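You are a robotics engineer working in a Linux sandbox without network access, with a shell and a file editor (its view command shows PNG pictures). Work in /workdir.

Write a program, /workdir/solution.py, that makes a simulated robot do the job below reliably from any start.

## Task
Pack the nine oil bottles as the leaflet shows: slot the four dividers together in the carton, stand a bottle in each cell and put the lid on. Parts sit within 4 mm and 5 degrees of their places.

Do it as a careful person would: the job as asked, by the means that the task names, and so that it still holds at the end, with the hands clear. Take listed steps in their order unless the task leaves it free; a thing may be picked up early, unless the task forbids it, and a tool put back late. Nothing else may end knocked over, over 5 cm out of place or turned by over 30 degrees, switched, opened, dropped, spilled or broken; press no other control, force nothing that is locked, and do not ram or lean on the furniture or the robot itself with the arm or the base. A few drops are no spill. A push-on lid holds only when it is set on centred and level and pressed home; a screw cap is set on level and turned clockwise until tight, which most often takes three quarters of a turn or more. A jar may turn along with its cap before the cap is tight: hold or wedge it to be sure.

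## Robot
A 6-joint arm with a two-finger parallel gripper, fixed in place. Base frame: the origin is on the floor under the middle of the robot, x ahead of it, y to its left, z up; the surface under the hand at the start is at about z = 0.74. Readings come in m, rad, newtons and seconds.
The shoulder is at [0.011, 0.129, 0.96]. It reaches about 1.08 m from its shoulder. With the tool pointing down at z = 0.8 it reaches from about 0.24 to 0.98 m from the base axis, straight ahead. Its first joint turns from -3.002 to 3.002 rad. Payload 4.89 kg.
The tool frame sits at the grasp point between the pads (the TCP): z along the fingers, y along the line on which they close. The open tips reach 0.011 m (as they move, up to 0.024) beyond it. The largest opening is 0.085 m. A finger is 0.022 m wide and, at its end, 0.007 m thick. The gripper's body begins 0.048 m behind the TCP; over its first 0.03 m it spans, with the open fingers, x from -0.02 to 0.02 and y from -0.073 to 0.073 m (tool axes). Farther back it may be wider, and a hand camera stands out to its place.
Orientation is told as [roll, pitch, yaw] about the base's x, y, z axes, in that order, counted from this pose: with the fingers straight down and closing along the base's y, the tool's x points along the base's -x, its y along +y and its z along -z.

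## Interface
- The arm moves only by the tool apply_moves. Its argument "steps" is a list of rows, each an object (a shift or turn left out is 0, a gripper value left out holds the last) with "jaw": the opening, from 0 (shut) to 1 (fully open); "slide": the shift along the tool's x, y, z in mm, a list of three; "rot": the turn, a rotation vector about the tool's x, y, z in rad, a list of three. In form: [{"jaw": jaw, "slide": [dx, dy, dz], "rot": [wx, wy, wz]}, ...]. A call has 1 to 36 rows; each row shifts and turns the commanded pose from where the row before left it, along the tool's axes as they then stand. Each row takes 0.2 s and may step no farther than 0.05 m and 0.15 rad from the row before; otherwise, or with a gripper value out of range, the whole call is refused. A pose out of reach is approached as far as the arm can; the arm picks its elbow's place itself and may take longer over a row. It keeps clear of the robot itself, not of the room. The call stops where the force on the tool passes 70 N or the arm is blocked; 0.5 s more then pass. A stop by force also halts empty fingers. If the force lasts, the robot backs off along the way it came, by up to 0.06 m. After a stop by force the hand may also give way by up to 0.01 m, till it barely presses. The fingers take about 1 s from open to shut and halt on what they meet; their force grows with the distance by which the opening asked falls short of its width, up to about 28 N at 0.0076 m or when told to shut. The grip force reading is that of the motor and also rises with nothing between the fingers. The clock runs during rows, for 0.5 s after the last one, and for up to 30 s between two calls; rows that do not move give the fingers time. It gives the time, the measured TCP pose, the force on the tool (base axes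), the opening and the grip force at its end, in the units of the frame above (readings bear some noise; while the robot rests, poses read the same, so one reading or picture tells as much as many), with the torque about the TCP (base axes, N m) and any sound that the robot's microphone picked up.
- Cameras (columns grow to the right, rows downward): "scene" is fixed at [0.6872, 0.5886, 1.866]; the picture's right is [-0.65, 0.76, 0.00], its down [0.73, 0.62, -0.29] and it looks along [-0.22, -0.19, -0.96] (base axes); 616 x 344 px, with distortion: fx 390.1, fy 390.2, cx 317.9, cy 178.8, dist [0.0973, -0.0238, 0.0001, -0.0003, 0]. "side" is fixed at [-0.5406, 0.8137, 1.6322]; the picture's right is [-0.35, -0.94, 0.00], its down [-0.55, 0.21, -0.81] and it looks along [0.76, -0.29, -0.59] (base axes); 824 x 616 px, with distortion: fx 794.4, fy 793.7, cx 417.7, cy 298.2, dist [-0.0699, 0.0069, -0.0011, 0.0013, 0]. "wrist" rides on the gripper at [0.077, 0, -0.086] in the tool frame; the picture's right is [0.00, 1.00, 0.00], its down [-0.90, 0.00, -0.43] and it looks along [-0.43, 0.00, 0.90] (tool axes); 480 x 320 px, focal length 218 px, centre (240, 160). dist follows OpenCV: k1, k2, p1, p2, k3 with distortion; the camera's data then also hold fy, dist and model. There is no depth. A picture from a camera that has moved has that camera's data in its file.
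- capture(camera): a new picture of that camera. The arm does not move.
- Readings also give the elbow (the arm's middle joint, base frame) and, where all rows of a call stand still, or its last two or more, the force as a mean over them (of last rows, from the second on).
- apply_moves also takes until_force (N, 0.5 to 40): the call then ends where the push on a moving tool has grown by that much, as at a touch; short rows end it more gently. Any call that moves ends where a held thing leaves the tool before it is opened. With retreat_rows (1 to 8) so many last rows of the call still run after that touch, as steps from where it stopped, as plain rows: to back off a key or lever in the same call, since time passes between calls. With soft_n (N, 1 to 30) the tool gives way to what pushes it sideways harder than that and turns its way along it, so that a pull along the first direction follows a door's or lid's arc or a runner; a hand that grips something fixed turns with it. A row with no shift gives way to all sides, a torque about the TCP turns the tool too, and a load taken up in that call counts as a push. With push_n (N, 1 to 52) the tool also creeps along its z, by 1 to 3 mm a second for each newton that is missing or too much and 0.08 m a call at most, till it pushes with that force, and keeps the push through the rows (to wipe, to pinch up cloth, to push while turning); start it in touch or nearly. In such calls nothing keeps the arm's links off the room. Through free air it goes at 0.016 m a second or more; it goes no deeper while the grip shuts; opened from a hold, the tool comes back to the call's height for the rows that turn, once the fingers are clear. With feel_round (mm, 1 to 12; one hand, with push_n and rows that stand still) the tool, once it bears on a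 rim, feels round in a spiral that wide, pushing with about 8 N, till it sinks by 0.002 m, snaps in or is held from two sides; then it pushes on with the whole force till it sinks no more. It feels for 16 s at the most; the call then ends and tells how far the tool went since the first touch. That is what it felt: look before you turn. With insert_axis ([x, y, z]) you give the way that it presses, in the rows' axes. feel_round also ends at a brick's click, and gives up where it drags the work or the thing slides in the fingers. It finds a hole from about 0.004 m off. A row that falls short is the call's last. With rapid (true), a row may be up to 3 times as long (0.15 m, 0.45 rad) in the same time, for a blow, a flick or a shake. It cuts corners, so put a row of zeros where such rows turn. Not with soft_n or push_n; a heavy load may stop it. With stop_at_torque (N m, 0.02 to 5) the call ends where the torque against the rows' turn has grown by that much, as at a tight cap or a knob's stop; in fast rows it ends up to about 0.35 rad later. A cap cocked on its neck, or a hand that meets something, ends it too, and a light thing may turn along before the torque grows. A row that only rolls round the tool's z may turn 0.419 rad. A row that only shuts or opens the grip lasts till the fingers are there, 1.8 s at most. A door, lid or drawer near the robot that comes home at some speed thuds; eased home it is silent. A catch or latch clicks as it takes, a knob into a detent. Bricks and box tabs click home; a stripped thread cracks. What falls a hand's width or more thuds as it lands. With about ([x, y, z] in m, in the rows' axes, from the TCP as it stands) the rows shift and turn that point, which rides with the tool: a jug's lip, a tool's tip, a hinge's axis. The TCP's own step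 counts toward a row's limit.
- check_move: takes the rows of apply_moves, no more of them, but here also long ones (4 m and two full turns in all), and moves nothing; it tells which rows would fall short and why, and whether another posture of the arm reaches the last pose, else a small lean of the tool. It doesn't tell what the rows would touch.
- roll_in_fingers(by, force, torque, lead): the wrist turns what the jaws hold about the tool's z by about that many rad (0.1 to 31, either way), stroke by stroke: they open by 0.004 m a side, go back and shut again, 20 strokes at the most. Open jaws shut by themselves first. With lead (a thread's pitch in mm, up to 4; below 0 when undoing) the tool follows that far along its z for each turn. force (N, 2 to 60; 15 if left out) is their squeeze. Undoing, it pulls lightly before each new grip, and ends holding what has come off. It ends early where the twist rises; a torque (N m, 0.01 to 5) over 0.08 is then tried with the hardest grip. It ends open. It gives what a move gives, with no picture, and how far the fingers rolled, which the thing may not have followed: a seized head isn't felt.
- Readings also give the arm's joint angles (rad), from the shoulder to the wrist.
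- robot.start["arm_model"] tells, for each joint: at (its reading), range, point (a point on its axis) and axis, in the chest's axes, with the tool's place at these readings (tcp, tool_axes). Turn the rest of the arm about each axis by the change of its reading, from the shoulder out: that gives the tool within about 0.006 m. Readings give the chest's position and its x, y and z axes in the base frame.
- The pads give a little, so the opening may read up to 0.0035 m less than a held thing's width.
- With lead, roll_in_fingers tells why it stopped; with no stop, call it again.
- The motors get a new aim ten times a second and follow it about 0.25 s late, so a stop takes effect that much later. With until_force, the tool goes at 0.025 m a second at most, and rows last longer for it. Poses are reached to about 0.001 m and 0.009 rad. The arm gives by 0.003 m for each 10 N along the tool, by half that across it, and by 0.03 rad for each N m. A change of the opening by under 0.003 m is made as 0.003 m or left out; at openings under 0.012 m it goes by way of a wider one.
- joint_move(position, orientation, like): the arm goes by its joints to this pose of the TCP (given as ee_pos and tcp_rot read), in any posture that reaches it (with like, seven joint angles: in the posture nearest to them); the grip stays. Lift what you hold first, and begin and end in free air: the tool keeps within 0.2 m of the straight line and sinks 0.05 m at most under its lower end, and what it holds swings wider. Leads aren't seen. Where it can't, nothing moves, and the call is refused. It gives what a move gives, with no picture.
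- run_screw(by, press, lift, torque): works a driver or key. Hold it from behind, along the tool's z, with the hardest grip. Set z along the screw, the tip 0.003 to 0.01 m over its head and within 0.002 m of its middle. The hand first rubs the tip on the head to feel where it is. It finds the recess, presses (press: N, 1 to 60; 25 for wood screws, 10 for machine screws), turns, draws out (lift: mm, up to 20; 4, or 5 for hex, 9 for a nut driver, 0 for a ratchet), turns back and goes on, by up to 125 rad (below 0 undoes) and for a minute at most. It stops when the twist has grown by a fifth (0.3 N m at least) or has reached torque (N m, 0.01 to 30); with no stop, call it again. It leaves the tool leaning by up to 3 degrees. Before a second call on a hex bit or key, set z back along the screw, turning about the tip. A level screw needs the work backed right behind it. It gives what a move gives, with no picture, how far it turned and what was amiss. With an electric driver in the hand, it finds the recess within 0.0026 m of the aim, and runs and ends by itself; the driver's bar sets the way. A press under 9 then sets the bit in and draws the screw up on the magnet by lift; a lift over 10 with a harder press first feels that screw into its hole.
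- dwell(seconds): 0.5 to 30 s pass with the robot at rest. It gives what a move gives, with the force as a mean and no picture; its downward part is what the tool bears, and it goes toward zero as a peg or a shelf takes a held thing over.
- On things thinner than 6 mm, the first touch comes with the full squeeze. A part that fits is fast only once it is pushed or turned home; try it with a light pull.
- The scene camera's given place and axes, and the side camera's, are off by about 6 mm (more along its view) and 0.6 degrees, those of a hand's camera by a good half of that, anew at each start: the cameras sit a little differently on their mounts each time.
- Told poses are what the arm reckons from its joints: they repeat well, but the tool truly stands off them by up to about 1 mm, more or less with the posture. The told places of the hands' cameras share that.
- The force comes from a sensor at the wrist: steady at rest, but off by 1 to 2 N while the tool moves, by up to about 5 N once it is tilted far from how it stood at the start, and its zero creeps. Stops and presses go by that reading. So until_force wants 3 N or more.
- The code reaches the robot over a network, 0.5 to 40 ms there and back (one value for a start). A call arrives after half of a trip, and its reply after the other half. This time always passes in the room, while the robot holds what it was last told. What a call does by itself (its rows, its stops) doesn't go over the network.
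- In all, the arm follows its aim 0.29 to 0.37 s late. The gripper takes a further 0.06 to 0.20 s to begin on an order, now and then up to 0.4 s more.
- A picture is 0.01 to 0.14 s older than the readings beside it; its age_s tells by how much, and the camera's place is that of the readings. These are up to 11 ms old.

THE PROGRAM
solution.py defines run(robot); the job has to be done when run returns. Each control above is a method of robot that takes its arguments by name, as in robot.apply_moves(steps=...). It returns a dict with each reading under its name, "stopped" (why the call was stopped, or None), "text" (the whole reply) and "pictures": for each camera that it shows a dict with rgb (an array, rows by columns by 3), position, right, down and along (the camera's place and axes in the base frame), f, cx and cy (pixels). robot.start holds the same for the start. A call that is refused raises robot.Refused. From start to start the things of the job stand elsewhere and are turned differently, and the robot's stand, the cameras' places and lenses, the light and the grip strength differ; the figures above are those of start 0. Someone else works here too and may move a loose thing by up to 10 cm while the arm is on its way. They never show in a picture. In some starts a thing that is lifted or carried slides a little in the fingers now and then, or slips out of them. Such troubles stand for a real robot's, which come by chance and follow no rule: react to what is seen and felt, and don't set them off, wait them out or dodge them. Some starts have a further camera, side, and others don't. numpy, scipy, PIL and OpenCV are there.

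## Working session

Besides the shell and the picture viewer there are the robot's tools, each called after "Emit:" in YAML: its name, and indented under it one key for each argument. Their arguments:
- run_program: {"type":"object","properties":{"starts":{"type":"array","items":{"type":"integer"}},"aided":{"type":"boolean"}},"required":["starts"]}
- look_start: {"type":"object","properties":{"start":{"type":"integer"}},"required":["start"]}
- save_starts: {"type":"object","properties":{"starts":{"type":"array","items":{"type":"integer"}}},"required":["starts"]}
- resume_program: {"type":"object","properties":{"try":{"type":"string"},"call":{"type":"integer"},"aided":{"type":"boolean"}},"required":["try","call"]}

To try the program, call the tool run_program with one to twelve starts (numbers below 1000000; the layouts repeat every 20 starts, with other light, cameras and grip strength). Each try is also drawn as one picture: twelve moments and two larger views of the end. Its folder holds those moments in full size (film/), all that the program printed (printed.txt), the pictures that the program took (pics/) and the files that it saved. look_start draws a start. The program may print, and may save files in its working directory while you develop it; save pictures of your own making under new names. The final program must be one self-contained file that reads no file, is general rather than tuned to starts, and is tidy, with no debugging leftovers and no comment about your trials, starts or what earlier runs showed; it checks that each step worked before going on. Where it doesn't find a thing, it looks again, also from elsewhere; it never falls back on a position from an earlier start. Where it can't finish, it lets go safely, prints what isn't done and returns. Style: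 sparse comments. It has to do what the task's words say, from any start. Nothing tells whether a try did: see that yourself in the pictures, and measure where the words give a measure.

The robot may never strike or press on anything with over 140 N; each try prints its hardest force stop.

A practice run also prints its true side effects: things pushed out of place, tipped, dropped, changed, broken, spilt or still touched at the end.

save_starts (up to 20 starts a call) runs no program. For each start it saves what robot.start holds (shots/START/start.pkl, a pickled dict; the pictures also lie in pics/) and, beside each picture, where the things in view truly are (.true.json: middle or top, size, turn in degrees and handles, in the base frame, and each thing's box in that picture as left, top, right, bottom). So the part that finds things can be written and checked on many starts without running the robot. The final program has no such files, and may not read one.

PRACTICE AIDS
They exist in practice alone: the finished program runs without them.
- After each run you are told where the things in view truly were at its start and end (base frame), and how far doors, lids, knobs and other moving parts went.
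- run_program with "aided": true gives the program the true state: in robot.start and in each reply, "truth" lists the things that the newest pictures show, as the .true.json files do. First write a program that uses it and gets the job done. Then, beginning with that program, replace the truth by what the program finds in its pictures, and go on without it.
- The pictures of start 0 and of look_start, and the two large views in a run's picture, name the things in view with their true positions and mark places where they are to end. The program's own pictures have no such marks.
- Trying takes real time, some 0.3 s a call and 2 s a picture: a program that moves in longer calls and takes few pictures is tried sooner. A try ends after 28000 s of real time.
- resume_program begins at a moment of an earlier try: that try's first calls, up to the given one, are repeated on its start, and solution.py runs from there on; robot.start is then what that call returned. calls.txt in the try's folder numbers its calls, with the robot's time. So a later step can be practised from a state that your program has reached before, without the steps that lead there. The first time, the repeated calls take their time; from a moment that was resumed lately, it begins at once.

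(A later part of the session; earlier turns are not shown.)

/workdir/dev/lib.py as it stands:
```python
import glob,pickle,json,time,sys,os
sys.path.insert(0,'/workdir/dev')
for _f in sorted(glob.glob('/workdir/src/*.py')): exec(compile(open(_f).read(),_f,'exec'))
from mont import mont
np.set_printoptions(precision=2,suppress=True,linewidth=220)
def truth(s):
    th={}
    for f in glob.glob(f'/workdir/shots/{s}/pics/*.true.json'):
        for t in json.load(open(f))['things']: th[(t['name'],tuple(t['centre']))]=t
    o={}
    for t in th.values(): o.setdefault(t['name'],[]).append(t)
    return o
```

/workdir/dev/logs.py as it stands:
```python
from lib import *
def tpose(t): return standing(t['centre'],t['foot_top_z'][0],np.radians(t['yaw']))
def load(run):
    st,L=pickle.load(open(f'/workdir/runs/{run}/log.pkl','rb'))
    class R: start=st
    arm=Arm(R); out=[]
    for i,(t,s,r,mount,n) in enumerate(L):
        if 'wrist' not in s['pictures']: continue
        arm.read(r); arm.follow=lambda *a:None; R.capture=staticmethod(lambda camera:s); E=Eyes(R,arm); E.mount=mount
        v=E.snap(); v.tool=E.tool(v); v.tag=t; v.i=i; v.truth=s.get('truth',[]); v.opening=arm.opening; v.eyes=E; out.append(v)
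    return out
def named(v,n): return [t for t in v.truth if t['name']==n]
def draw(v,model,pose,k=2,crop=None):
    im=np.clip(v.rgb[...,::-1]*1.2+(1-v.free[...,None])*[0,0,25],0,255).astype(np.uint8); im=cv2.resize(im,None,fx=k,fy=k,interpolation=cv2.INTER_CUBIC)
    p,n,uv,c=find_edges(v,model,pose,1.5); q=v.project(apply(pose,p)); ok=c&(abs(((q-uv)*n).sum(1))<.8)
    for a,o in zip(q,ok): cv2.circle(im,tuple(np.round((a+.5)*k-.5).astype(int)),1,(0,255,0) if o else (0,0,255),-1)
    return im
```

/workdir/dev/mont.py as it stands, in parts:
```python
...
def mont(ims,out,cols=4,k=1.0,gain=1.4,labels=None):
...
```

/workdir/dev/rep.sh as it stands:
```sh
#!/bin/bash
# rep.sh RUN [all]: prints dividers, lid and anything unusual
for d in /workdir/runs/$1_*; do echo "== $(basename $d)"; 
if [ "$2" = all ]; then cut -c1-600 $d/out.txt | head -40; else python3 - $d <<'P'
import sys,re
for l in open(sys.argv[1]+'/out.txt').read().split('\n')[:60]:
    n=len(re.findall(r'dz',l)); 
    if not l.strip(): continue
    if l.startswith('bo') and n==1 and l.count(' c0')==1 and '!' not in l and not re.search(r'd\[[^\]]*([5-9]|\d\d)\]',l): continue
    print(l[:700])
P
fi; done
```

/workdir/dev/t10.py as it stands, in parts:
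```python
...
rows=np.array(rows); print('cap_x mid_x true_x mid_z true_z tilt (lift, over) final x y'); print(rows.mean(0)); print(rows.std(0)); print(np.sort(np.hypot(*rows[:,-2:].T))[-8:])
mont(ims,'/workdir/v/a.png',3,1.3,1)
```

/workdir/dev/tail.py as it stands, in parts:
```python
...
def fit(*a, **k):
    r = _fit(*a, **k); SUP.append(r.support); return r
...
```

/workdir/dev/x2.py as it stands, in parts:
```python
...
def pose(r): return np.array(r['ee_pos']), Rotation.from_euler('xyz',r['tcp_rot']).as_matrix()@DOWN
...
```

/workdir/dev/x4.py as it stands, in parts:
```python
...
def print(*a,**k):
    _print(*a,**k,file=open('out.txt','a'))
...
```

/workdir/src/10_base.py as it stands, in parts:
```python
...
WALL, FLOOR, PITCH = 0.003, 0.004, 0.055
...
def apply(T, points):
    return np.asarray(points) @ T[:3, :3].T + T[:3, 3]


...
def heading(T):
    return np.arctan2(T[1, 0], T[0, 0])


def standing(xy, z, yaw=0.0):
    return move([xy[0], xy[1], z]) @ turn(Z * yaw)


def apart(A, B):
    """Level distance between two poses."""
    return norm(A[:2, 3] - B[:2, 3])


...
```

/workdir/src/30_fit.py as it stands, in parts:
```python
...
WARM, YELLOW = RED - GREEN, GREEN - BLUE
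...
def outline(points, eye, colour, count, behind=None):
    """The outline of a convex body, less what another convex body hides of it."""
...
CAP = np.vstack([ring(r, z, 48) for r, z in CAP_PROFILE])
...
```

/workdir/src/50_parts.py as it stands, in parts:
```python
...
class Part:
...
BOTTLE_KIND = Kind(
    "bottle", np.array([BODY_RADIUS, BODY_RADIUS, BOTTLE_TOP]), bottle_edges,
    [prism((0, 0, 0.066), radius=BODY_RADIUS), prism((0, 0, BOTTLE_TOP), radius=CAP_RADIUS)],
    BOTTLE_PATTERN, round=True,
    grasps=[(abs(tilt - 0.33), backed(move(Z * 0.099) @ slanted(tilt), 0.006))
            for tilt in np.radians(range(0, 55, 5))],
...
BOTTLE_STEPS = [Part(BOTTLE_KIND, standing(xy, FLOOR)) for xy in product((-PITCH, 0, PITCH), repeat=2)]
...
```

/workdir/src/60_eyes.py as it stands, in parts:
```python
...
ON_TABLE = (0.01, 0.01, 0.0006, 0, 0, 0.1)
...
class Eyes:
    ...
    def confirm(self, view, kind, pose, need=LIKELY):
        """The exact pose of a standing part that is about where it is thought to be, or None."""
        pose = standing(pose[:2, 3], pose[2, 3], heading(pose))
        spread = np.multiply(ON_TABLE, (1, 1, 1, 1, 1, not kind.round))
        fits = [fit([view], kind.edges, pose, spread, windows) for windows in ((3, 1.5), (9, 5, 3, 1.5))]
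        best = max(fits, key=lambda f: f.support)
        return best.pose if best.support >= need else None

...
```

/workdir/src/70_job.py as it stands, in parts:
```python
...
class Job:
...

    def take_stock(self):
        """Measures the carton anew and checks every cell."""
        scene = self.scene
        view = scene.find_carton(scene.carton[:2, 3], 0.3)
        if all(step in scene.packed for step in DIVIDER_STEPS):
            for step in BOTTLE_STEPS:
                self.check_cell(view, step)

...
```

Emit:
run_program:
  starts: [20,39,45,47,48,49,50,53]
  aided: true

```text
start 20: the program ran to its end; ended at 703 s after 447 calls; force stops 0; side effects: none; picture: runs/014_start20/film.png
truly, at the start (base frame, m): bottle carton middle [0.568, 0.452, 0.776], turned -47.0 degrees; long divider middle [0.637, 0.113, 0.778], turned -47.0 degrees; cross divider middle [0.687, 0.159, 0.778], turned -47.0 degrees; long divider middle [0.662, 0.136, 0.778], turned -47.0 degrees; cross divider middle [0.712, 0.182, 0.778], turned -47.0 degrees; oil bottle middle [0.356, 0.802, 0.794], turned -64.0 degrees; oil bottle middle [0.44, 0.517, 0.794], turned 123.0 degrees; oil bottle middle [0.449, 0.615, 0.794], turned -64.0 degrees; oil bottle middle [0.513, 0.277, 0.794], turned -100.0 degrees; oil bottle middle [0.177, 0.616, 0.794], turned -22.0 degrees; oil bottle middle [0.326, 0.483, 0.794], turned -82.0 degrees; oil bottle middle [0.468, 0.37, 0.794], turned -135.0 degrees; oil bottle middle [0.296, 0.614, 0.794], turned -86.0 degrees; oil bottle middle [0.576, 0.666, 0.794], turned -141.0 degrees; carton lid middle [0.822, 0.319, 0.789], turned -65.0 degrees; divider stand middle [0.675, 0.148, 0.752], turned -47.0 degrees
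truly, at the end (base frame, m): bottle carton middle [0.566, 0.455, 0.776], turned -47.0 degrees; long divider middle [0.545, 0.436, 0.776], turned 133.0 degrees; cross divider middle [0.547, 0.475, 0.776], turned -137.0 degrees; long divider middle [0.585, 0.474, 0.776], turned 133.0 degrees; cross divider middle [0.584, 0.436, 0.776], turned -137.0 degrees; oil bottle middle [0.644, 0.451, 0.798], turned -95.0 degrees; oil bottle middle [0.529, 0.495, 0.798], turned 117.0 degrees; oil bottle middle [0.607, 0.492, 0.798], turned -37.0 degrees; oil bottle middle [0.526, 0.417, 0.798], turned -46.0 degrees; oil bottle middle [0.566, 0.456, 0.798], turned -17.0 degrees; oil bottle middle [0.563, 0.375, 0.798], turned -107.0 degrees; oil bottle middle [0.489, 0.456, 0.798], turned -130.0 degrees; oil bottle middle [0.603, 0.415, 0.798], turned -117.0 degrees; oil bottle middle [0.568, 0.532, 0.798], turned -147.0 degrees; carton lid middle [0.567, 0.455, 0.835], turned 133.0 degrees; divider stand middle [0.674, 0.147, 0.752], turned -47.0 degrees
Done: the dividers and the nine bottles are in the carton, and the lid is on.

start 39: the program ran to its end; ended at 757 s after 457 calls; force stops 0; side effects: none; picture: runs/014_start39/film.png
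truly, at the start (base frame, m): bottle carton middle [0.808, 0.503, 0.776], turned -70.0 degrees; long divider middle [0.837, 0.136, 0.778], turned -42.0 degrees; cross divider middle [0.882, 0.187, 0.778], turned -42.0 degrees; long divider middle [0.859, 0.161, 0.778], turned -42.0 degrees; cross divider middle [0.904, 0.212, 0.778], turned -42.0 degrees; oil bottle middle [0.567, 0.538, 0.794], turned -87.0 degrees; oil bottle middle [0.478, 0.572, 0.794], turned -87.0 degrees; oil bottle middle [0.614, 0.796, 0.794], turned -20.0 degrees; oil bottle middle [0.592, 0.708, 0.794], turned -15.0 degrees; oil bottle middle [0.611, 0.438, 0.794], turned -107.0 degrees; oil bottle middle [0.753, 0.693, 0.794], turned 109.0 degrees; oil bottle middle [0.639, 0.335, 0.794], turned 111.0 degrees; oil bottle middle [0.382, 0.666, 0.794], turned -100.0 degrees; oil bottle middle [0.641, 0.624, 0.794], turned 12.0 degrees; carton lid middle [1.016, 0.324, 0.789], turned -40.0 degrees
truly, at the end (base frame, m): bottle carton middle [0.803, 0.5, 0.776], turned -70.0 degrees; long divider middle [0.777, 0.49, 0.776], turned 110.0 degrees; cross divider middle [0.794, 0.526, 0.776], turned -160.0 degrees; long divider middle [0.829, 0.51, 0.776], turned -70.0 degrees; cross divider middle [0.812, 0.474, 0.776], turned 20.0 degrees; oil bottle middle [0.822, 0.447, 0.798], turned -75.0 degrees; oil bottle middle [0.732, 0.533, 0.798], turned -103.0 degrees; oil bottle middle [0.836, 0.57, 0.798], turned -39.0 degrees; oil bottle middle [0.873, 0.466, 0.798], turned -10.0 degrees; oil bottle middle [0.751, 0.483, 0.798], turned -95.0 degrees; oil bottle middle [0.856, 0.518, 0.798], turned 126.0 degrees; oil bottle middle [0.769, 0.429, 0.798], turned 142.0 degrees; oil bottle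 middle [0.801, 0.5, 0.798], turned -115.0 degrees; oil bottle middle [0.784, 0.551, 0.798], turned 2.0 degrees; carton lid middle [0.803, 0.499, 0.835], turned -70.0 degrees; leaflet middle [1.012, 0.707, 0.873], turned -43.0 degrees
Done: the dividers and the nine bottles are in the carton, and the lid is on.

start 45: the program ran to its end; ended at 846 s after 495 calls; force stops 0; side effects: none; picture: runs/014_start45/film.png
truly, at the start (base frame, m): bottle carton middle [0.592, 0.341, 0.776], turned -108.0 degrees; long divider middle [0.75, 0.061, 0.778], turned -18.0 degrees; cross divider middle [0.771, 0.126, 0.778], turned -18.0 degrees; long divider middle [0.761, 0.093, 0.778], turned -18.0 degrees; cross divider middle [0.782, 0.158, 0.778], turned -18.0 degrees; oil bottle middle [0.431, 0.487, 0.794], turned 172.0 degrees; oil bottle middle [0.346, 0.605, 0.794], turned 30.0 degrees; oil bottle middle [0.378, 0.396, 0.794], turned -176.0 degrees; oil bottle middle [0.48, 0.572, 0.794], turned -13.0 degrees; oil bottle middle [0.618, 0.592, 0.794], turned 45.0 degrees; oil bottle middle [0.538, 0.652, 0.794], turned 166.0 degrees; oil bottle middle [0.73, 0.459, 0.794], turned -116.0 degrees; oil bottle middle [0.563, 0.794, 0.794], turned 75.0 degrees; oil bottle middle [0.237, 0.608, 0.794], turned 99.0 degrees; carton lid middle [0.966, 0.274, 0.789], turned -118.0 degrees
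truly, at the end (base frame, m): bottle carton middle [0.592, 0.343, 0.776], turned -108.0 degrees; long divider middle [0.566, 0.351, 0.776], turned -108.0 degrees; cross divider middle [0.601, 0.369, 0.776], turned 162.0 degrees; long divider middle [0.618, 0.335, 0.776], turned 72.0 degrees; cross divider middle [0.584, 0.317, 0.776], turned 162.0 degrees; oil bottle middle [0.577, 0.29, 0.798], turned 135.0 degrees; oil bottle middle [0.629, 0.274, 0.798], turned -9.0 degrees; oil bottle middle [0.522, 0.307, 0.798], turned 152.0 degrees; oil bottle middle [0.593, 0.343, 0.798], turned -49.0 degrees; oil bottle middle [0.61, 0.394, 0.798], turned 5.0 degrees; oil bottle middle [0.558, 0.412, 0.798], turned 123.0 degrees; oil bottle middle [0.645, 0.325, 0.798], turned -120.0 degrees; oil bottle middle [0.662, 0.377, 0.798], turned 50.0 degrees; oil bottle middle [0.541, 0.359, 0.798], turned 48.0 degrees; carton lid middle [0.593, 0.344, 0.835], turned 72.0 degrees; divider stand middle [0.766, 0.108, 0.752], turned -18.0 degrees
Done: the dividers and the nine bottles are in the carton, and the lid is on.

start 47: the program ran to its end; ended at 883 s after 460 calls; force stops 0; side effects: none; picture: runs/014_start47/film.png
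truly, at the start (base frame, m): bottle carton middle [0.652, 0.341, 0.776], turned 141.0 degrees; long divider middle [0.668, 0.082, 0.778], turned -45.0 degrees; cross divider middle [0.716, 0.13, 0.778], turned -45.0 degrees; long divider middle [0.692, 0.106, 0.778], turned -45.0 degrees; cross divider middle [0.74, 0.155, 0.778], turned -45.0 degrees; oil bottle middle [0.409, 0.398, 0.794], turned 149.0 degrees; oil bottle middle [0.332, 0.464, 0.794], turned -123.0 degrees; oil bottle middle [0.504, 0.271, 0.794], turned 105.0 degrees; oil bottle middle [0.627, 0.597, 0.794], turned 44.0 degrees; oil bottle middle [0.511, 0.511, 0.794], turned 9.0 degrees; oil bottle middle [0.752, 0.497, 0.794], turned 37.0 degrees; oil bottle middle [0.383, 0.529, 0.794], turned -169.0 degrees; oil bottle middle [0.352, 0.618, 0.794], turned -147.0 degrees; oil bottle middle [0.536, 0.641, 0.794], turned -95.0 degrees; carton lid middle [0.916, 0.211, 0.789], turned -55.0 degrees; divider stand middle [0.704, 0.118, 0.752], turned -45.0 degrees
truly, at the end (base frame, m): bottle carton middle [0.651, 0.342, 0.776], turned 140.0 degrees; long divider middle [0.634, 0.321, 0.776], turned -40.0 degrees; cross divider middle [0.631, 0.36, 0.776], turned -130.0 degrees; long divider middle [0.669, 0.363, 0.776], turned 140.0 degrees; cross divider middle [0.672, 0.325, 0.776], turned -130.0 degrees; oil bottle middle [0.615, 0.301, 0.798], turned 101.0 degrees; oil bottle middle [0.659, 0.264, 0.798], turned -159.0 degrees; oil bottle middle [0.574, 0.336, 0.798], turned 78.0 degrees; oil bottle middle [0.686, 0.384, 0.798], turned 0.0 degrees; oil bottle middle [0.65, 0.342, 0.798], turned -37.0 degrees; oil bottle middle [0.726, 0.35, 0.798], turned 29.0 degrees; oil bottle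 middle [0.609, 0.377, 0.798], turned 139.0 degrees; oil bottle middle [0.693, 0.306, 0.798], turned 174.0 degrees; oil bottle middle [0.645, 0.42, 0.798], turned -155.0 degrees; carton lid middle [0.65, 0.343, 0.835], turned 140.0 degrees; divider stand middle [0.703, 0.118, 0.752], turned -45.0 degrees
Done: the dividers and the nine bottles are in the carton, and the lid is on.

start 48: the program ran to its end; ended at 874 s after 460 calls; force stops 0; side effects: none; picture: runs/014_start48/film.png
truly, at the start (base frame, m): bottle carton middle [0.699, 0.34, 0.776], turned -42.0 degrees; long divider middle [0.706, 0.059, 0.778], turned -59.0 degrees; cross divider middle [0.765, 0.094, 0.778], turned -59.0 degrees; long divider middle [0.735, 0.076, 0.778], turned -59.0 degrees; cross divider middle [0.794, 0.111, 0.778], turned -59.0 degrees; oil bottle middle [0.773, 0.494, 0.794], turned 22.0 degrees; oil bottle middle [0.286, 0.564, 0.794], turned -53.0 degrees; oil bottle middle [0.553, 0.478, 0.794], turned 163.0 degrees; oil bottle middle [0.399, 0.413, 0.794], turned -23.0 degrees; oil bottle middle [0.615, 0.219, 0.794], turned -51.0 degrees; oil bottle middle [0.526, 0.266, 0.794], turned 134.0 degrees; oil bottle middle [0.532, 0.692, 0.794], turned -176.0 degrees; oil bottle middle [0.568, 0.613, 0.794], turned 5.0 degrees; oil bottle middle [0.346, 0.659, 0.794], turned 81.0 degrees; carton lid middle [1.029, 0.2, 0.789], turned 20.0 degrees
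truly, at the end (base frame, m): bottle carton middle [0.698, 0.341, 0.776], turned -41.0 degrees; long divider middle [0.68, 0.32, 0.776], turned 139.0 degrees; cross divider middle [0.678, 0.359, 0.776], turned -132.0 degrees; long divider middle [0.716, 0.362, 0.776], turned 139.0 degrees; cross divider middle [0.718, 0.323, 0.776], turned -131.0 degrees; oil bottle middle [0.775, 0.346, 0.798], turned 13.0 degrees; oil bottle middle [0.657, 0.377, 0.798], turned -118.0 degrees; oil bottle middle [0.698, 0.341, 0.798], turned 119.0 degrees; oil bottle middle [0.621, 0.336, 0.798], turned -71.0 degrees; oil bottle middle [0.703, 0.263, 0.798], turned -50.0 degrees; oil bottle middle [0.734, 0.382, 0.798], turned 129.0 degrees; oil bottle middle [0.695, 0.418, 0.798], turned -55.0 degrees; oil bottle middle [0.739, 0.304, 0.798], turned 38.0 degrees; carton lid middle [0.698, 0.34, 0.835], turned -42.0 degrees; divider stand middle [0.75, 0.085, 0.752], turned -59.0 degrees; leaflet middle [0.853, 0.649, 0.873], turned -42.0 degrees
Done: the dividers and the nine bottles are in the carton, and the lid is on.

start 49: the program ran to its end; ended at 830 s after 486 calls; force stops 0; side effects: none; picture: runs/014_start49/film.png
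truly, at the start (base frame, m): bottle carton middle [0.657, 0.401, 0.776], turned -75.0 degrees; long divider middle [0.753, 0.099, 0.778], turned -24.0 degrees; cross divider middle [0.78, 0.162, 0.778], turned -24.0 degrees; long divider middle [0.766, 0.13, 0.778], turned -24.0 degrees; cross divider middle [0.793, 0.193, 0.778], turned -24.0 degrees; oil bottle middle [0.49, 0.338, 0.794], turned -145.0 degrees; oil bottle middle [0.5, 0.499, 0.794], turned -95.0 degrees; oil bottle middle [0.316, 0.572, 0.794], turned 135.0 degrees; oil bottle middle [0.744, 0.556, 0.794], turned -150.0 degrees; oil bottle middle [0.416, 0.424, 0.794], turned -155.0 degrees; oil bottle middle [0.509, 0.602, 0.794], turned 60.0 degrees; oil bottle middle [0.34, 0.477, 0.794], turned -173.0 degrees; oil bottle middle [0.366, 0.728, 0.794], turned -85.0 degrees; oil bottle middle [0.404, 0.559, 0.794], turned 43.0 degrees; carton lid middle [1.011, 0.344, 0.789], turned 169.0 degrees
truly, at the end (base frame, m): bottle carton middle [0.656, 0.404, 0.776], turned -76.0 degrees; long divider middle [0.63, 0.397, 0.776], turned 104.0 degrees; cross divider middle [0.65, 0.43, 0.776], turned -167.0 degrees; long divider middle [0.683, 0.411, 0.776], turned 104.0 degrees; cross divider middle [0.663, 0.378, 0.776], turned 14.0 degrees; oil bottle middle [0.603, 0.39, 0.798], turned -133.0 degrees; oil bottle middle [0.642, 0.457, 0.798], turned -106.0 degrees; oil bottle middle [0.67, 0.351, 0.798], turned 114.0 degrees; oil bottle middle [0.695, 0.47, 0.798], turned -153.0 degrees; oil bottle middle [0.589, 0.443, 0.798], turned -165.0 degrees; oil bottle middle [0.723, 0.364, 0.798], turned 50.0 degrees; oil bottle middle [0.616, 0.337, 0.798], turned 170.0 degrees; oil bottle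 middle [0.71, 0.417, 0.798], turned -102.0 degrees; oil bottle middle [0.658, 0.403, 0.798], turned 33.0 degrees; carton lid middle [0.656, 0.404, 0.835], turned 104.0 degrees; divider stand middle [0.774, 0.148, 0.752], turned -24.0 degrees
Done: the dividers and the nine bottles are in the carton, and the lid is on.

start 50: the program ran to its end; ended at 943 s after 484 calls; force stops 0; side effects: none; picture: runs/014_start50/film.png
truly, at the start (base frame, m): bottle carton middle [0.647, 0.407, 0.776], turned 69.0 degrees; long divider middle [0.669, 0.084, 0.778], turned -48.0 degrees; cross divider middle [0.72, 0.129, 0.778], turned -48.0 degrees; long divider middle [0.694, 0.106, 0.778], turned -48.0 degrees; cross divider middle [0.745, 0.151, 0.778], turned -48.0 degrees; oil bottle middle [0.439, 0.742, 0.794], turned 146.0 degrees; oil bottle middle [0.317, 0.781, 0.794], turned -49.0 degrees; oil bottle middle [0.369, 0.515, 0.794], turned 102.0 degrees; oil bottle middle [0.261, 0.553, 0.794], turned 63.0 degrees; oil bottle middle [0.467, 0.34, 0.794], turned -96.0 degrees; oil bottle middle [0.505, 0.623, 0.794], turned -82.0 degrees; oil bottle middle [0.581, 0.578, 0.794], turned -171.0 degrees; oil bottle middle [0.341, 0.662, 0.794], turned -20.0 degrees; oil bottle middle [0.414, 0.413, 0.794], turned 168.0 degrees; carton lid middle [0.94, 0.327, 0.789], turned 16.0 degrees
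truly, at the end (base frame, m): bottle carton middle [0.647, 0.411, 0.776], turned 69.0 degrees; long divider middle [0.622, 0.422, 0.776], turned 69.0 degrees; cross divider middle [0.658, 0.436, 0.776], turned 158.0 degrees; long divider middle [0.673, 0.401, 0.776], turned 69.0 degrees; cross divider middle [0.638, 0.386, 0.776], turned 158.0 degrees; oil bottle middle [0.718, 0.442, 0.798], turned 118.0 degrees; oil bottle middle [0.667, 0.461, 0.798], turned -112.0 degrees; oil bottle middle [0.679, 0.341, 0.798], turned 72.0 degrees; oil bottle middle [0.596, 0.432, 0.798], turned 3.0 degrees; oil bottle middle [0.577, 0.38, 0.798], turned -128.0 degrees; oil bottle middle [0.616, 0.482, 0.798], turned -124.0 degrees; oil bottle middle [0.699, 0.391, 0.798], turned 173.0 degrees; oil bottle middle [0.648, 0.41, 0.798], turned -81.0 degrees; oil bottle middle [0.627, 0.36, 0.798], turned 123.0 degrees; carton lid middle [0.646, 0.411, 0.835], turned 69.0 degrees; divider stand middle [0.707, 0.117, 0.752], turned -49.0 degrees
Done: the dividers and the nine bottles are in the carton, and the lid is on.

start 53: the program ran to its end; ended at 705 s after 442 calls; force stops 0; side effects: none; picture: runs/014_start53/film.png
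truly, at the start (base frame, m): bottle carton middle [0.674, 0.476, 0.776], turned -53.0 degrees; long divider middle [0.686, 0.178, 0.778], turned -39.0 degrees; cross divider middle [0.729, 0.23, 0.778], turned -39.0 degrees; long divider middle [0.708, 0.204, 0.778], turned -39.0 degrees; cross divider middle [0.751, 0.257, 0.778], turned -39.0 degrees; oil bottle middle [0.478, 0.425, 0.794], turned -131.0 degrees; oil bottle middle [0.273, 0.729, 0.794], turned 127.0 degrees; oil bottle middle [0.337, 0.681, 0.794], turned 111.0 degrees; oil bottle middle [0.546, 0.313, 0.794], turned 108.0 degrees; oil bottle middle [0.475, 0.671, 0.794], turned 54.0 degrees; oil bottle middle [0.494, 0.749, 0.794], turned -40.0 degrees; oil bottle middle [0.475, 0.554, 0.794], turned 131.0 degrees; oil bottle middle [0.37, 0.489, 0.794], turned 74.0 degrees; oil bottle middle [0.597, 0.634, 0.794], turned -82.0 degrees; carton lid middle [0.973, 0.325, 0.789], turned -44.0 degrees
truly, at the end (base frame, m): bottle carton middle [0.673, 0.479, 0.776], turned -53.0 degrees; long divider middle [0.651, 0.463, 0.776], turned 127.0 degrees; cross divider middle [0.657, 0.5, 0.776], turned 37.0 degrees; long divider middle [0.696, 0.495, 0.776], turned 127.0 degrees; cross divider middle [0.69, 0.458, 0.776], turned -143.0 degrees; oil bottle middle [0.596, 0.49, 0.798], turned -134.0 degrees; oil bottle middle [0.641, 0.522, 0.798], turned 95.0 degrees; oil bottle middle [0.706, 0.435, 0.798], turned 77.0 degrees; oil bottle middle [0.63, 0.447, 0.798], turned 156.0 degrees; oil bottle middle [0.717, 0.512, 0.798], turned 77.0 degrees; oil bottle middle [0.685, 0.555, 0.798], turned -59.0 degrees; oil bottle middle [0.673, 0.479, 0.798], turned 159.0 degrees; oil bottle middle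 [0.662, 0.402, 0.798], turned 51.0 degrees; oil bottle middle [0.75, 0.467, 0.798], turned -98.0 degrees; carton lid middle [0.674, 0.479, 0.835], turned -54.0 degrees; divider stand middle [0.719, 0.217, 0.752], turned -39.0 degrees
Done: the dividers and the nine bottles are in the carton, and the lid is on.
```

```bash
cd /workdir; ls runs/014_start20; dev/rep.sh 014 | cut -c1-420
```

```text
calls.txt
film
film.png
log.pkl
out.txt
pics
printed.txt
solution.py
== 014_start20
cal0.95 [-1.6 -0.4 -5.9] [0.5 4.  3. ] 0.7401 stand0.92 stand1.08 survey {'bo': 8, 'li': 1, 'lo': 2, 'cr': 2} 
lo0@11/36 c0.1/5 lo0.62[-1  1  1] lo0.90[-1  1  1] H1.00[-2  0  0] H1.00[ 0 -1  0] ca0.92[ 1 -1  1] dz-1.7 H0.89[ 0 -1  1] ca0.76[1 0 1] dz0.4 press-0.3 
lo1@16/75 c0.1/5 lo0.96[-1  1  0] lo0.74[-1  1  0] H1.00[-1  0  0] H1.00[ 0  0 -1] ca0.95[1 0 0] dz-0.7 H0.89[ 0 -1  1] ca0.88[1 0 0] dz0.3 press-0.0 
cr2@21/115 c0.1/5 cr1.00[-1  1  0] cr0.97[-1  1  1] H1.00[-1  1  1] H1.00[-1 -1  1] ca0.76[ 1 -1  0] dz0.8 H1.00[-1  0  0] ca0.89[ 1 -1  0] dz0.2 press0.0 
cr3@26/154 c0.0/10 cr1.00[-1  1  1] cr0.97[-1  1  1] H1.00[-2  0  0] H1.00[-1 -1  1] ca0.93[ 1 -1  0] dz0.6 H1.00[-1 -1  0] ca0.75[ 0 -1  0] dz0.2 press0.2 
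stock 13 
li13@77/420 c0.4/15 li0.91[2 0 0] li0.83[1 0 0] H0.56[1 0 0] H0.45[-1  0 -1]t1 dz-0.9 lid1.00 True 
end 702.7 cpu 10
== 014_start39
cal0.91 [-3.7  1.4 -6.3] [-2.3  2.   2.4] 0.7398 stand1.04 stand1.13 survey {'bo': 9, 'lo': 2, 'cr': 2, 'li': 1} ca0.86[ 0 -1  0] 
lo0@11/46 c0.1/5 lo0.95[-1 -1  0] lo0.46[-1 -1  0] H0.72[-1  0  0] H1.00[0 0 0] ca0.79[ 0 -1  0] dz-1.7 H0.89[ 0 -1  0]t1 ca0.83[0 0 0] dz0.3 press-0.4 
lo1@16/85 c0.6/20 lo0.59[0 0 1] lo0.40[-1  0  1] H1.00[0 0 0] H1.00[-1  0  0] ca0.83[-1 -1  0] dz-0.2 H1.00[0 0 0] ca0.84[-1 -1  0] dz0.3 press-0.5 
cr2@21/124 c0.1/5 cr0.83[ 0 -1  0] cr0.55[ 0 -1  0] H0.78[0 0 0] H0.67[-1  0  1] ca0.92[0 0 0] dz0.2 H0.72[ 0 -1  1] ca0.77[-1  0  0] dz0.1 press-0.4 
cr3@26/163 c0.1/0 cr1.00[0 0 0] cr0.53[0 0 1] H0.89[0 0 0] H1.00[-1 -1  0] ca0.98[-1  0  0] dz-0.2 H1.00[0 0 0] ca1.00[0 0 0] dz0.1 press-0.4 
stock 13 
li13@77/430 c3.5/30 li0.87[0 0 1] li0.69[0 0 0] H0.64[0 0 0] H0.65[ 0 -1  0]t1 dz-0.4 lid0.65 True 
end 756.6 cpu 10
== 014_start45
cal0.86 [ 1.2  2.7 -4.7] [ 4.1  3.8 -0.4] 0.7399 stand0.93 stand1.08 survey {'bo': 9, 'lo': 2, 'cr': 2, 'li': 1} 
lo0@11/36 c0.1/5 lo0.89[0 0 0] lo0.66[ 0 -1  0] H1.00[ 0 -1  0] H1.00[0 0 0] ca0.64[0 0 0] dz-1.1 H1.00[1 0 0] ca0.87[1 0 0] dz0.0 press-0.0 
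lo1@16/75 c0.1/5 lo0.92[-1  0  1] lo0.78[0 1 1] H1.00[0 0 0]t1 H0.94[1 0 0] ca0.69[0 0 0] dz-0.5 H1.00[0 0 0]t1 ca0.91[0 0 0] dz0.2 press0.1 
cr2@21/113 c0.1/5 cr0.84[0 0 1] cr0.65[0 0 1] H1.00[0 0 0] H1.00[ 1 -1  1] ca0.88[0 0 0] dz-0.2 H1.00[ 0 -1  0]t1 ca0.76[0 0 0] dz0.3 press-0.0 
cr3@26/152 c0.0/10 cr0.90[0 0 0] cr0.91[0 0 1] H1.00[ 0 -1  0] H1.00[0 0 0] ca1.00[ 0  0 -1] dz-0.6 H1.00[ 0 -1  0] ca0.85[0 0 0] dz0.4 press0.1 
stock 12 
stock 13 
li13@83/454 c0.4/20 li0.92[0 0 1] li0.00! c0.4/20 li0.00! survey {'li': 1} c0.6/30 li0.90[0 0 0] li0.93[0 0 0] H0.59[ 0 -1  0] H0.59[-1  0 -1] dz-1.1 lid0.43 True 
end 846.3 cpu 11
== 014_start47
cal0.92 [-0.5 -1.8 -0.6] [-5.6 -6.7 -0.1] 0.7397 stand0.97 stand1.09 survey {'bo': 9, 'lo': 2, 'cr': 2, 'li': 1} 
lo0@11/36 c0.1/5 lo1.00[0 0 0] lo0.76[0 0 1] H1.00[0 0 0] H1.00[ 0  0 -1] ca0.82[ 1 -1 -1] dz-1.4 H1.00[0 0 0] ca0.90[0 0 0] dz0.2 press-0.6 
lo1@16/75 c0.1/5 lo1.00[0 0 0] lo0.76[-1  1  0] H1.00[0 0 0] H0.75[0 0 0] ca0.83[ 0 -1 -1] dz-0.5 H0.94[0 0 0] ca0.95[0 0 0] dz0.2 press-0.5 
cr2@21/115 c0.1/5 cr1.00[-1  0  0] cr0.93[0 0 0] H1.00[0 0 0] H1.00[0 0 0] ca0.88[0 1 0] dz-0.1 H1.00[0 0 0] ca0.95[0 0 0] dz-0.0 press-0.3 
cr3@26/154 c0.0/10 cr1.00[0 1 0] cr0.96[0 0 1] H1.00[ 0  0 -1] H1.00[0 0 0]t1 ca0.84[-1  0  0] dz-0.4 H1.00[ 0 -1  0] ca0.78[0 0 0] dz0.0 press-0.2 
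stock 13 
li13@77/433 c0.4/15 li0.89[1 0 0] li0.83[1 0 0] H0.39[ 0  0 -1] H0.57[-1  0 -1] dz-0.7 lid0.73 True 
end 882.5 cpu 12
== 014_start48
cal0.91 [ 0.2 -0.7 -0.1] [-6.2  3.9  0.5] 0.7398 stand0.97 stand1.13 survey {'bo': 9, 'lo': 2, 'cr': 2, 'li': 1} 
lo0@11/36 c0.1/5 lo1.00[0 0 1] lo0.79[0 1 1] H1.00[0 0 1] H1.00[0 0 2] ca0.90[-1 -1  0] dz0.6 H1.00[-1  0  0] ca0.81[0 0 0] dz-0.0 press-0.4 
lo1@16/75 c0.1/5 lo1.00[-1  1  0] lo0.73[-1  0  0] H1.00[0 0 0] H1.00[-1  0 -1] ca0.95[ 1 -1 -1] dz-0.6 H1.00[-1  0  0] ca0.96[1 0 0] dz0.3 press-0.6 
cr2@21/115 c0.1/5 cr0.82[0 0 0] cr0.81[0 0 1] H1.00[0 0 0] H1.00[0 1 0] ca1.00[-1  0  0] dz-0.2 H1.00[0 1 0] ca0.90[-1  0  0] dz0.3 press-0.4 
cr3@26/154 c0.0/10 cr1.00[0 0 1] cr0.73[0 0 1] H1.00[0 1 0] H1.00[0 1 0] ca0.93[-1  0  0] dz-0.2 H1.00[0 1 0]t1 ca0.96[ 0 -1  0] dz0.3 press-0.4 
stock 13 
li13@77/433 c0.5/25 li0.97[0 1 0] li0.81[1 1 0] H0.37[ 1  0 -1] H0.40[ 0  0 -1] dz-0.9 lid1.00 True 
end 874.4 cpu 12
== 014_start49
cal0.91 [-1.8 -1.3 -4.4] [ 4.  -3.3 -0.8] 0.7398 stand1.04 stand1.10 survey {'bo': 9, 'lo': 2, 'cr': 2, 'li': 1} 
lo0@10/33 c0.1/5 lo1.00[-1  0  1] lo0.91[-1  0  1] H1.00[0 0 1] H1.00[ 0 -1  1] ca0.83[ 0 -1  0] dz-1.3 H0.94[-1  0  0] ca0.85[0 0 0] dz-0.2 press-0.3 
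lo1@15/71 c0.1/5 lo0.79[0 0 0] lo0.80[ 0 -1  0] H1.00[0 1 1] H1.00[-1  0  0] ca0.87[ 0 -1  0] dz0.5 H1.00[0 0 0] ca0.83[-1 -1  0] dz0.2 press-0.5 
cr2@20/109 c0.1/5 cr1.00[0 0 0] cr1.00[ 0 -1  0] H1.00[0 0 0] H0.94[ 1  0 13]t1 ca0.94[0 0 0] dz12.1 H1.00[-1  0  0] ca0.90[ 0 -1  0] dz0.1 press-0.3 
cr3@25/148 c0.0/10 cr1.00[0 0 0] cr0.93[ 0 -1  1]   <call 159 STOP stopped in row 10: the held thing left the tool; the commanded pose is now the measured one [0.794, 0.1928, 0.8842] 0.0 [] >
  FAILED the cross divider slipped out of the fingers pic 27 call 159
stock 3 
cr3@28/165 stand1.12 stand1.13 survey {'bo': 9, 'li': 1, 'cr': 1} c0.0/10 cr1.00[ 0 -1  0]t1 cr1.00[-1 -1  0]t1 H1.00[-1 -1  0] H1.00[-1  0  0] ca0.88[0 0 0] dz0.2 H1.00[-1  0  0] ca0.96[0 0 0] dz0.3 press-0.5 
bo7@50/287 c0.0/20 bo1.00[0 0 0] bo0.93[0 0 0] H0.80d[ 0  0 -6][0 0 1] H0.69[0 0 1] ca1.00[0 0 0] dz0.7 ca0.97[-1  0  0] bo0.64[0 0 0] 
bo11@70/387 c0.1/20 bo1.00[-1  0  0] bo0.92[0 0 0]   <call 397 STOP stopped in row 10: the held thing left the tool; the commanded pose is now the measured one [0.3393, 0.4749, 0.9301] 0.0 [] >
  FAILED the bottle slipped out of the fingers pic 72 call 397
stock 11 
stock 13 
li13@85/459 c0.7/35 li0.88[0 0 0] li0.82[ 0 -1  0] H0.62[ 0  0 -1] H0.67[ 0 -1 -1] dz-0.9 lid0.65 True 
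end 830.0 cpu 10
== 014_start50
cal0.93 [-3.1  0.5 -2.3] [ 0.4 -4.2 -2.2] 0.7404 stand0.89 stand1.11 survey {'bo': 9, 'lo': 2, 'cr': 2, 'li': 1} 
lo0@10/33 c0.1/5 lo1.00[ 1 -1  1] lo0.81[ 1 -1  1] H0.78[ 0 -1  1] H1.00[-1 -1  1] ca0.80[ 0 -1  0] dz-1.0 H1.00[-1 -2  0] ca0.88[ 0 -1  1] dz0.0 press-0.5 
lo1@15/71 c0.1/5 lo1.00[1 0 1] lo0.46[1 0 1] H0.89[0 0 0] H1.00[-1 -1  0] ca0.81[-1 -1  0] dz-0.9 H1.00[-1 -2  1] ca0.88[-1 -1  0] dz0.1 press-0.5 
cr2@20/109 c0.1/5 cr1.00[ 0 -1  1] cr0.34[ 0 -1  1] H0.78[ 0 -1  1] H1.00[-1 -1  1] ca0.86[ 0 -2  0] dz0.1 H1.00[-1  0  0] ca0.70[-1  0  1] dz0.2 press-0.5 
cr3@25/148 c0.0/10 cr1.00[ 1 -1  1] cr0.69[ 1 -1  1] H0.78[ 0 -1  0] H0.83[-1  0  1] ca0.93[ 1 -1  0] dz-0.2 H0.83[-1  0  1] ca0.85[ 0 -1  1] dz0.1 press-0.7 
stock 12 
stock 13 
li13@82/459 c3.6/33 li0.85[0 1 0] li0.67[0 1 0] H0.44[0 1 0] H0.39[1 1 0]t1 dz-0.2 lid0.87 True 
end 943.4 cpu 12
== 014_start53
cal0.94 [-1.3  2.5  1.3] [-2.8 -2.9  1.3] 0.7399 stand1.00 stand1.06 survey {'bo': 9, 'lo': 2, 'cr': 2, 'li': 1} 
lo0@10/33 c0.1/5 lo1.00[0 1 1] lo0.86[0 0 1] H1.00[-1  0  0] H1.00[-1 -1  0] ca0.83[0 0 0] dz-0.9 H1.00[-1 -1 -1] ca0.85[1 0 0] dz0.1 press-0.4 
lo1@15/72 c0.1/5 lo1.00[0 0 0] lo0.86[0 0 0] H1.00[0 0 0] H1.00[0 0 0] ca0.77[ 1 -1 -1] dz-0.2 H1.00[0 0 0] ca0.77[ 1 -1  0] dz0.3 press-0.5 
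cr2@20/112 c0.1/5 cr1.00[0 0 0] cr1.00[0 0 1] H1.00[ 0 -1  0] H1.00[0 0 0] ca0.98[ 1 -1  0] dz-0.4 H1.00[0 0 0] ca0.90[0 0 0] dz0.2 press-0.6 
cr3@25/151 c0.0/10 cr1.00[0 0 0] cr0.96[0 0 0] H1.00[0 0 1] H1.00[0 0 1] ca0.87[1 0 0] dz0.8 H1.00[0 0 0] ca0.71[1 0 0] dz-0.0 press-0.2 
stock 13 
li13@76/417 c3.3/22 li0.86[-1  0  0] li0.64[0 0 0] H0.42[0 1 0] H0.64[ 0 -1 -1]t1 dz-0.8 lid0.76 True 
end 705.0 cpu 11
```

```bash
cd /workdir; tail -n 12 runs/014_start49/out.txt | cut -c1-300; tail -n 8 runs/014_start45/out.txt | cut -c1-300;  tail -n 8 runs/014_start50/out.txt | cut -c1-300; sed -n '393,402p' runs/014_start49/calls.txt | cut -c1-400; grep -h "left the tool" runs/01[0-4]*/out.txt | cut -c1-200
```

```text
bo9@60/337 c0.1/15 bo1.00[ 0  0 -1] bo0.95[ 0  0 -1] H0.95[-1  0  1] H0.92[0 0 0] ca0.97[ 0 -1  0] dz-0.2 ca1.00[ 0 -1  0] bo0.76[-1  1  0] 
bo10@65/362 c0.0/20 bo1.00[0 0 0] bo0.89[0 0 0] H0.97[ 0  0 -1] H0.73[ 0  0 -1] ca1.00[-1  0  0] dz-0.6 ca0.89[-1  0  0] bo0.72[0 0 0] 
bo11@70/387 c0.1/20 bo1.00[-1  0  0] bo0.92[0 0 0]   <call 397 STOP stopped in row 10: the held thing left the tool; the commanded pose is now the measured one [0.3393, 0.4749, 0.9301] 0.0 [] >

  FAILED the bottle slipped out of the fingers pic 72 call 397

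stock 11 
bo11@73/403 c0.1/20 bo1.00[ 0  0 -1] bo0.88[0 0 0] H0.88[0 0 1] H0.94[ 0  0 -1] ca1.00[-1  0  0] dz-0.6 ca0.97[-1 -1  0] bo0.65[0 0 0] 
bo12@78/428 survey {'li': 1, 'bo': 1} c0.1/20 bo1.00[1 0 0] bo0.89[1 0 0] H0.79[ 0  1 -1] H0.91[0 0 0] ca0.98[ 0 -1  0] dz-0.4 ca0.96[-1 -1  0] bo0.62[0 0 0] 
stock 13 
li13@85/459 c0.7/35 li0.88[0 0 0] li0.82[ 0 -1  0] H0.62[ 0  0 -1] H0.67[ 0 -1 -1] dz-0.9 lid0.65 True 
end 830.0 cpu 10
bo10@61/348 c0.1/20 bo1.00[ 0  0 -1] bo0.77[ 0  0 -1] H0.74[ 1  0 -3]t1 H0.85[ 1  0 -2]t1 ca0.98[0 0 0] dz-1.7 ca0.93[ 0  0 -1] bo0.56[0 1 0] 
bo11@66/373 c0.1/20 bo1.00[0 0 0] bo0.91[ 0  0 -1] H0.62[ 1  0 -2] H0.94[ 1 -1 -2] ca0.98[0 0 0] dz-1.4 ca0.92[0 0 0] bo0.53[0 1 0] 
bo12@71/398 c0.1/20 bo1.00[0 0 0] bo0.84[ 0  0 -1] H0.88[1 0 0] H0.82[0 0 0] ca0.98[0 0 0] dz0.9 ca0.92[0 0 0] bo0.51[0 0 0] 
stock 12 
bo12@77/426 c0.3/10 bo0.63[ 1 -1  0] bo0.59[ 1 -1  0] H0.74[1 0 1] H0.82[ 1 -1  1] ca0.73[0 0 0] dz0.7 ca1.00[0 0 0] bo0.55[0 1 0] 
stock 13 
li13@83/454 c0.4/20 li0.92[0 0 1] li0.00! c0.4/20 li0.00! survey {'li': 1} c0.6/30 li0.90[0 0 0] li0.93[0 0 0] H0.59[ 0 -1  0] H0.59[-1  0 -1] dz-1.1 lid0.43 True 
end 846.3 cpu 11
bo10@60/345 c0.2/20 bo1.00[0 0 0] bo0.76[0 0 0] H0.70[0 0 0] H0.88[0 0 0] ca1.00[ 0 -1  1] dz-0.8 ca0.96[ 0 -1  0] bo0.53[ 0 -1  0] 
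bo11@65/371 c0.3/20 bo1.00[0 0 0] bo0.90[0 0 0] H0.73[1 1 1]t1 H0.91[0 0 1]t1 ca1.00[0 0 1] dz0.2 ca1.00[ 0 -1  0] bo0.53[ 0 -1  0] 
bo12@70/398 c0.2/15 bo1.00[0 1 0] bo0.81[1 1 0] H0.92[0 0 1] H0.81[-1  0  1] ca1.00[ 0 -1  1] dz-0.0 ca0.93[ 0 -1  1] bo0.76[0 0 0] 
stock 12 
bo12@76/429 c0.5/20 bo0.50[-1  0  0] bo0.70[1 0 0] H0.85[0 0 0] H0.88[0 0 0] ca1.00[ 0 -1  0] dz-0.8 ca0.95[ 0 -1  0] bo0.59[-1  0  0] 
stock 13 
li13@82/459 c3.6/33 li0.85[0 1 0] li0.67[0 1 0] H0.44[0 1 0] H0.39[1 1 0]t1 dz-0.2 lid0.87 True 
end 943.4 cpu 12
393 676.4 s apply_moves
394 676.4 s capture
395 677.9 s apply_moves
396 679.0 s apply_moves
397 681.5 s apply_moves
398 683.4 s apply_moves
399 684.5 s apply_moves
400 685.4 s apply_moves
401 688.9 s apply_moves
402 689.8 s apply_moves
cross divider REPLY 124.0 stopped in row 4: the held thing left the tool; the commanded pose is now the measured one [0.8204, 0.076, 0.8916] []
cr3@25/148 c0.0/10 cr1.00[0 0 0] cr0.93[ 0 -1  1]   <call 159 STOP stopped in row 10: the held thing left the tool; the commanded pose is now the measured one [0.794, 0.1928, 0.8842] 0.0 [] >
bo11@70/387 c0.1/20 bo1.00[-1  0  0] bo0.92[0 0 0]   <call 397 STOP stopped in row 10: the held thing left the tool; the commanded pose is now the measured one [0.3393, 0.4749, 0.9301] 0.0 [] >
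```

```bash
cd /workdir/dev; cat > t13.py <<'E'
from logs import *
K=BOTTLE_KIND
ims=[]
for d in sorted(glob.glob('/workdir/runs/'+sys.argv[1]+'_*')):
    run=os.path.basename(d); vs=load(run)
    for v in vs:
        if 'take_stock' not in v.tag: continue
        C=tpose(named(v,'bottle carton')[0]); out=[]
        bs=[tpose(t) for t in named(v,'oil bottle')]
        others=[Part(K,b) for b in bs if apart(b,C)<.1]
        for st in BOTTLE_STEPS:
            P=C@st.pose; b=min(bs,key=lambda b:apart(b,P))
            f=v.eyes.confirm(v,K,P,0)
            spread=np.multiply(ON_TABLE,(1,1,1,1,1,0)); fits=[fit([v],K.edges,standing(P[:2,3],P[2,3],heading(P)),spread,w) for w in ((3,1.5),(9,5,3,1.5))]
            out.append('%s%.1f/%.1f(%.2f %.2f)'%('' if apart(b,P)<.02 else 'EMPTY',apart(b,P)*1000 if apart(b,P)<.02 else 0,apart(f,b)*1000 if apart(b,P)<.02 else 0,*[x.support for x in fits]))
        print(run[4:],v.i,' '.join(out))
        if run[-2:] in('45','50') and len(ims)<4:
            im=None
            ims.append(draw(v,lambda e:np.vstack([ (lambda r:np.c_[apply(st.pose,r[:,:3]),r[:,3:]])(K.edges(e-st.pose[:3,3])) for st in BOTTLE_STEPS]),C,4)[100:900,500:1450])
mont(ims[::2],'/workdir/v/a.png',2,1,1.,['']*4)
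E
python t13.py 014
```

```text
start20 76 1.9/1.8(0.67 0.67) 0.6/2.2(0.72 0.51) 1.0/1.7(0.75 0.74) 0.5/1.1(0.72 0.70) 1.0/1.0(0.59 0.61) 0.6/2.1(0.69 0.69) 2.3/0.7(0.56 0.63) 0.6/0.7(0.81 0.82) 1.3/1.7(0.70 0.70)
start39 76 0.5/0.9(0.65 0.62) 0.7/1.3(0.65 0.65) 0.5/0.4(0.68 0.68) 1.8/1.4(0.71 0.68) 2.0/0.7(0.61 0.62) 1.5/0.2(0.70 0.71) 1.2/0.3(0.75 0.76) 1.3/1.1(0.64 0.62) 1.2/0.6(0.65 0.64)
start45 76 1.3/1.2(0.69 0.69) 1.6/0.7(0.64 0.64) 1.5/0.5(0.68 0.68) 1.6/1.9(0.71 0.66) 1.0/1.2(0.54 0.54) 3.8/0.2(0.62 0.65) 1.0/0.6(0.58 0.59) 2.1/1.9(0.57 0.60) 1.7/0.3(0.68 0.66)
start45 82 1.3/1.4(0.66 0.66) 1.6/0.8(0.72 0.72) 1.5/0.5(0.70 0.68) 1.6/1.8(0.70 0.75) 1.0/1.0(0.51 0.51) 1.2/0.4(0.73 0.75) 1.0/0.6(0.57 0.59) 2.1/1.4(0.62 0.62) 1.7/0.5(0.63 0.62)
start47 76 2.8/0.3(0.72 0.72) 0.7/0.5(0.75 0.74) 1.3/0.6(0.60 0.59) 0.4/0.7(0.69 0.67) 1.0/0.6(0.53 0.55) 1.3/2.0(0.56 0.63) 0.9/1.0(0.65 0.65) 0.4/1.7(0.52 0.49) 0.9/0.5(0.48 0.47)
start48 76 0.7/0.7(0.60 0.56) 0.5/2.3(0.47 0.47) 2.5/0.8(0.64 0.63) 1.0/1.6(0.70 0.62) 1.0/0.6(0.51 0.51) 0.5/0.4(0.65 0.68) 0.6/0.8(0.66 0.65) 1.0/0.8(0.74 0.77) 0.7/0.8(0.64 0.65)
start49 27 EMPTY0.0/0.0(0.11 0.09) EMPTY0.0/0.0(0.14 0.14) EMPTY0.0/0.0(0.11 0.12) EMPTY0.0/0.0(0.16 0.13) EMPTY0.0/0.0(0.15 0.13) EMPTY0.0/0.0(0.10 0.16) EMPTY0.0/0.0(0.09 0.10) EMPTY0.0/0.0(0.10 0.09) EMPTY0.0/0.0(0.09 0.09)
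start49 72 1.1/1.1(0.65 0.67) 0.8/1.2(0.69 0.65) 1.3/1.2(0.63 0.71) EMPTY0.0/0.0(0.13 0.14) 2.2/0.3(0.55 0.53) 0.7/1.1(0.69 0.69) EMPTY0.0/0.0(0.11 0.14) 0.8/1.3(0.69 0.69) 0.3/1.1(0.63 0.63)
start49 84 1.1/1.0(0.66 0.70) 0.8/1.9(0.58 0.61) 1.3/1.3(0.64 0.61) 0.8/1.3(0.74 0.73) 2.2/0.5(0.57 0.54) 0.7/1.0(0.71 0.72) 0.3/1.2(0.71 0.72) 0.8/1.1(0.65 0.70) 0.3/0.8(0.65 0.65)
start50 75 1.1/1.5(0.70 0.68) 1.7/1.4(0.76 0.74) 1.2/1.4(0.45 0.54) 0.7/1.9(0.72 0.76) 1.4/0.9(0.56 0.55) 1.3/0.9(0.66 0.63) 0.6/1.2(0.71 0.71) 1.4/0.7(0.73 0.76) 0.6/0.1(0.75 0.75)
start50 81 1.1/1.1(0.68 0.68) 0.5/2.1(0.57 0.53) 1.2/1.3(0.55 0.61) 0.7/2.0(0.72 0.74) 1.4/1.0(0.55 0.61) 1.3/0.8(0.64 0.68) 0.6/1.1(0.68 0.68) 1.4/0.7(0.65 0.68) 0.6/0.6(0.75 0.75)
start53 75 0.2/0.9(0.62 0.64) 1.4/1.4(0.62 0.59) 1.6/0.7(0.71 0.75) 1.4/0.9(0.67 0.67) 0.0/0.8(0.65 0.64) 0.1/1.5(0.70 0.70) 0.2/0.2(0.62 0.62) 0.1/0.4(0.78 0.76) 1.2/0.9(0.74 0.74)
```

View /workdir/v/a.png

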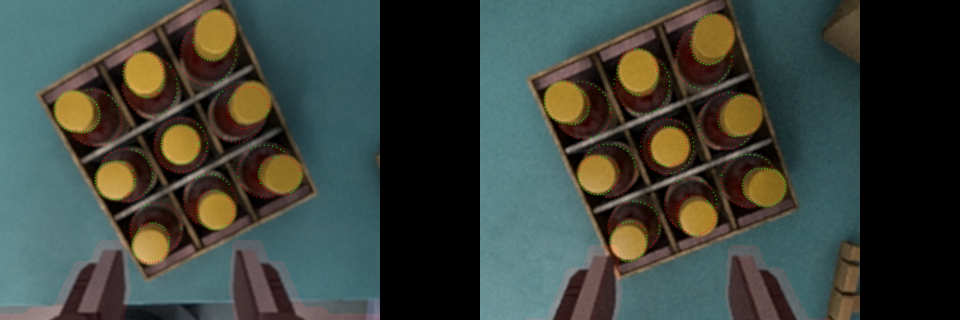

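```bash
cd /workdir/dev; cat > t14.py <<'E'
from logs import *
K=BOTTLE_KIND
def cap_edges(eye): return outline(CAP,eye,YELLOW,40)
E={}
for d in sorted(glob.glob('/workdir/runs/'+sys.argv[1]+'_*')):
    run=os.path.basename(d); vs=load(run); hist={}
    for j,v in enumerate(vs):
        if not named(v,'bottle carton'): continue
        C=tpose(named(v,'bottle carton')[0])
        bs=[tpose(t) for t in named(v,'oil bottle') if abs(t['centre'][2]-.798)<.002]
        if not bs: continue
        for k,st in enumerate(BOTTLE_STEPS):
            P=C@st.pose; b=min(bs,key=lambda b:apart(b,P))
            if apart(b,P)>.02: continue
            new=k not in hist
            hist.setdefault(k,[]).append((v.i,round(apart(b,P)*1000)))
            if 'take_stock' in v.tag or (new and v.tag.strip()[-1].isdigit()):
                P[2,3]=v.eyes.table+FLOOR
                for nm,model in (('both',K.edges),('cap',cap_edges)):
                    spread=np.multiply(ON_TABLE,(1,1,1,1,1,0)); f=max([fit([v],model,standing(P[:2,3],P[2,3],heading(P)),spread,w) for w in ((3,1.5),(9,5,3,1.5))],key=lambda f:f.support)
                    E.setdefault(('stock' if 'take_stock' in v.tag else 'after',nm),[]).append((apart(f.pose,b)*1000,f.support))
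    if run.endswith('45'): print(hist[5])
for k,e in E.items(): e=np.array(e); print(k,len(e),e.mean(0),e.min(0),e.max(0))
E
python t14.py 014
```

```text
[(45, 4), (46, 4), (47, 4), (48, 4), (49, 4), (50, 4), (51, 4), (52, 4), (53, 4), (54, 4), (55, 4), (56, 4), (57, 4), (58, 4), (59, 4), (60, 4), (61, 4), (62, 4), (63, 4), (64, 4), (65, 4), (66, 4), (67, 4), (68, 4), (69, 4), (70, 4), (71, 4), (72, 4), (73, 4), (74, 4), (75, 4), (76, 4), (77, 4), (78, 4), (81, 1), (82, 1), (83, 1), (84, 1), (85, 1), (86, 1), (87, 1), (88, 1), (89, 1), (90, 1), (91, 1)]
('after', 'both') 72 [0.75 0.64] [0.12 0.48] [1.49 0.83]
('after', 'cap') 72 [0.67 0.97] [0.07 0.81] [1.48 1.  ]
('stock', 'both') 97 [1.02 0.66] [0.12 0.47] [2.35 0.82]
('stock', 'cap') 97 [0.87 0.87] [0.04 0.49] [2.07 1.  ]
```

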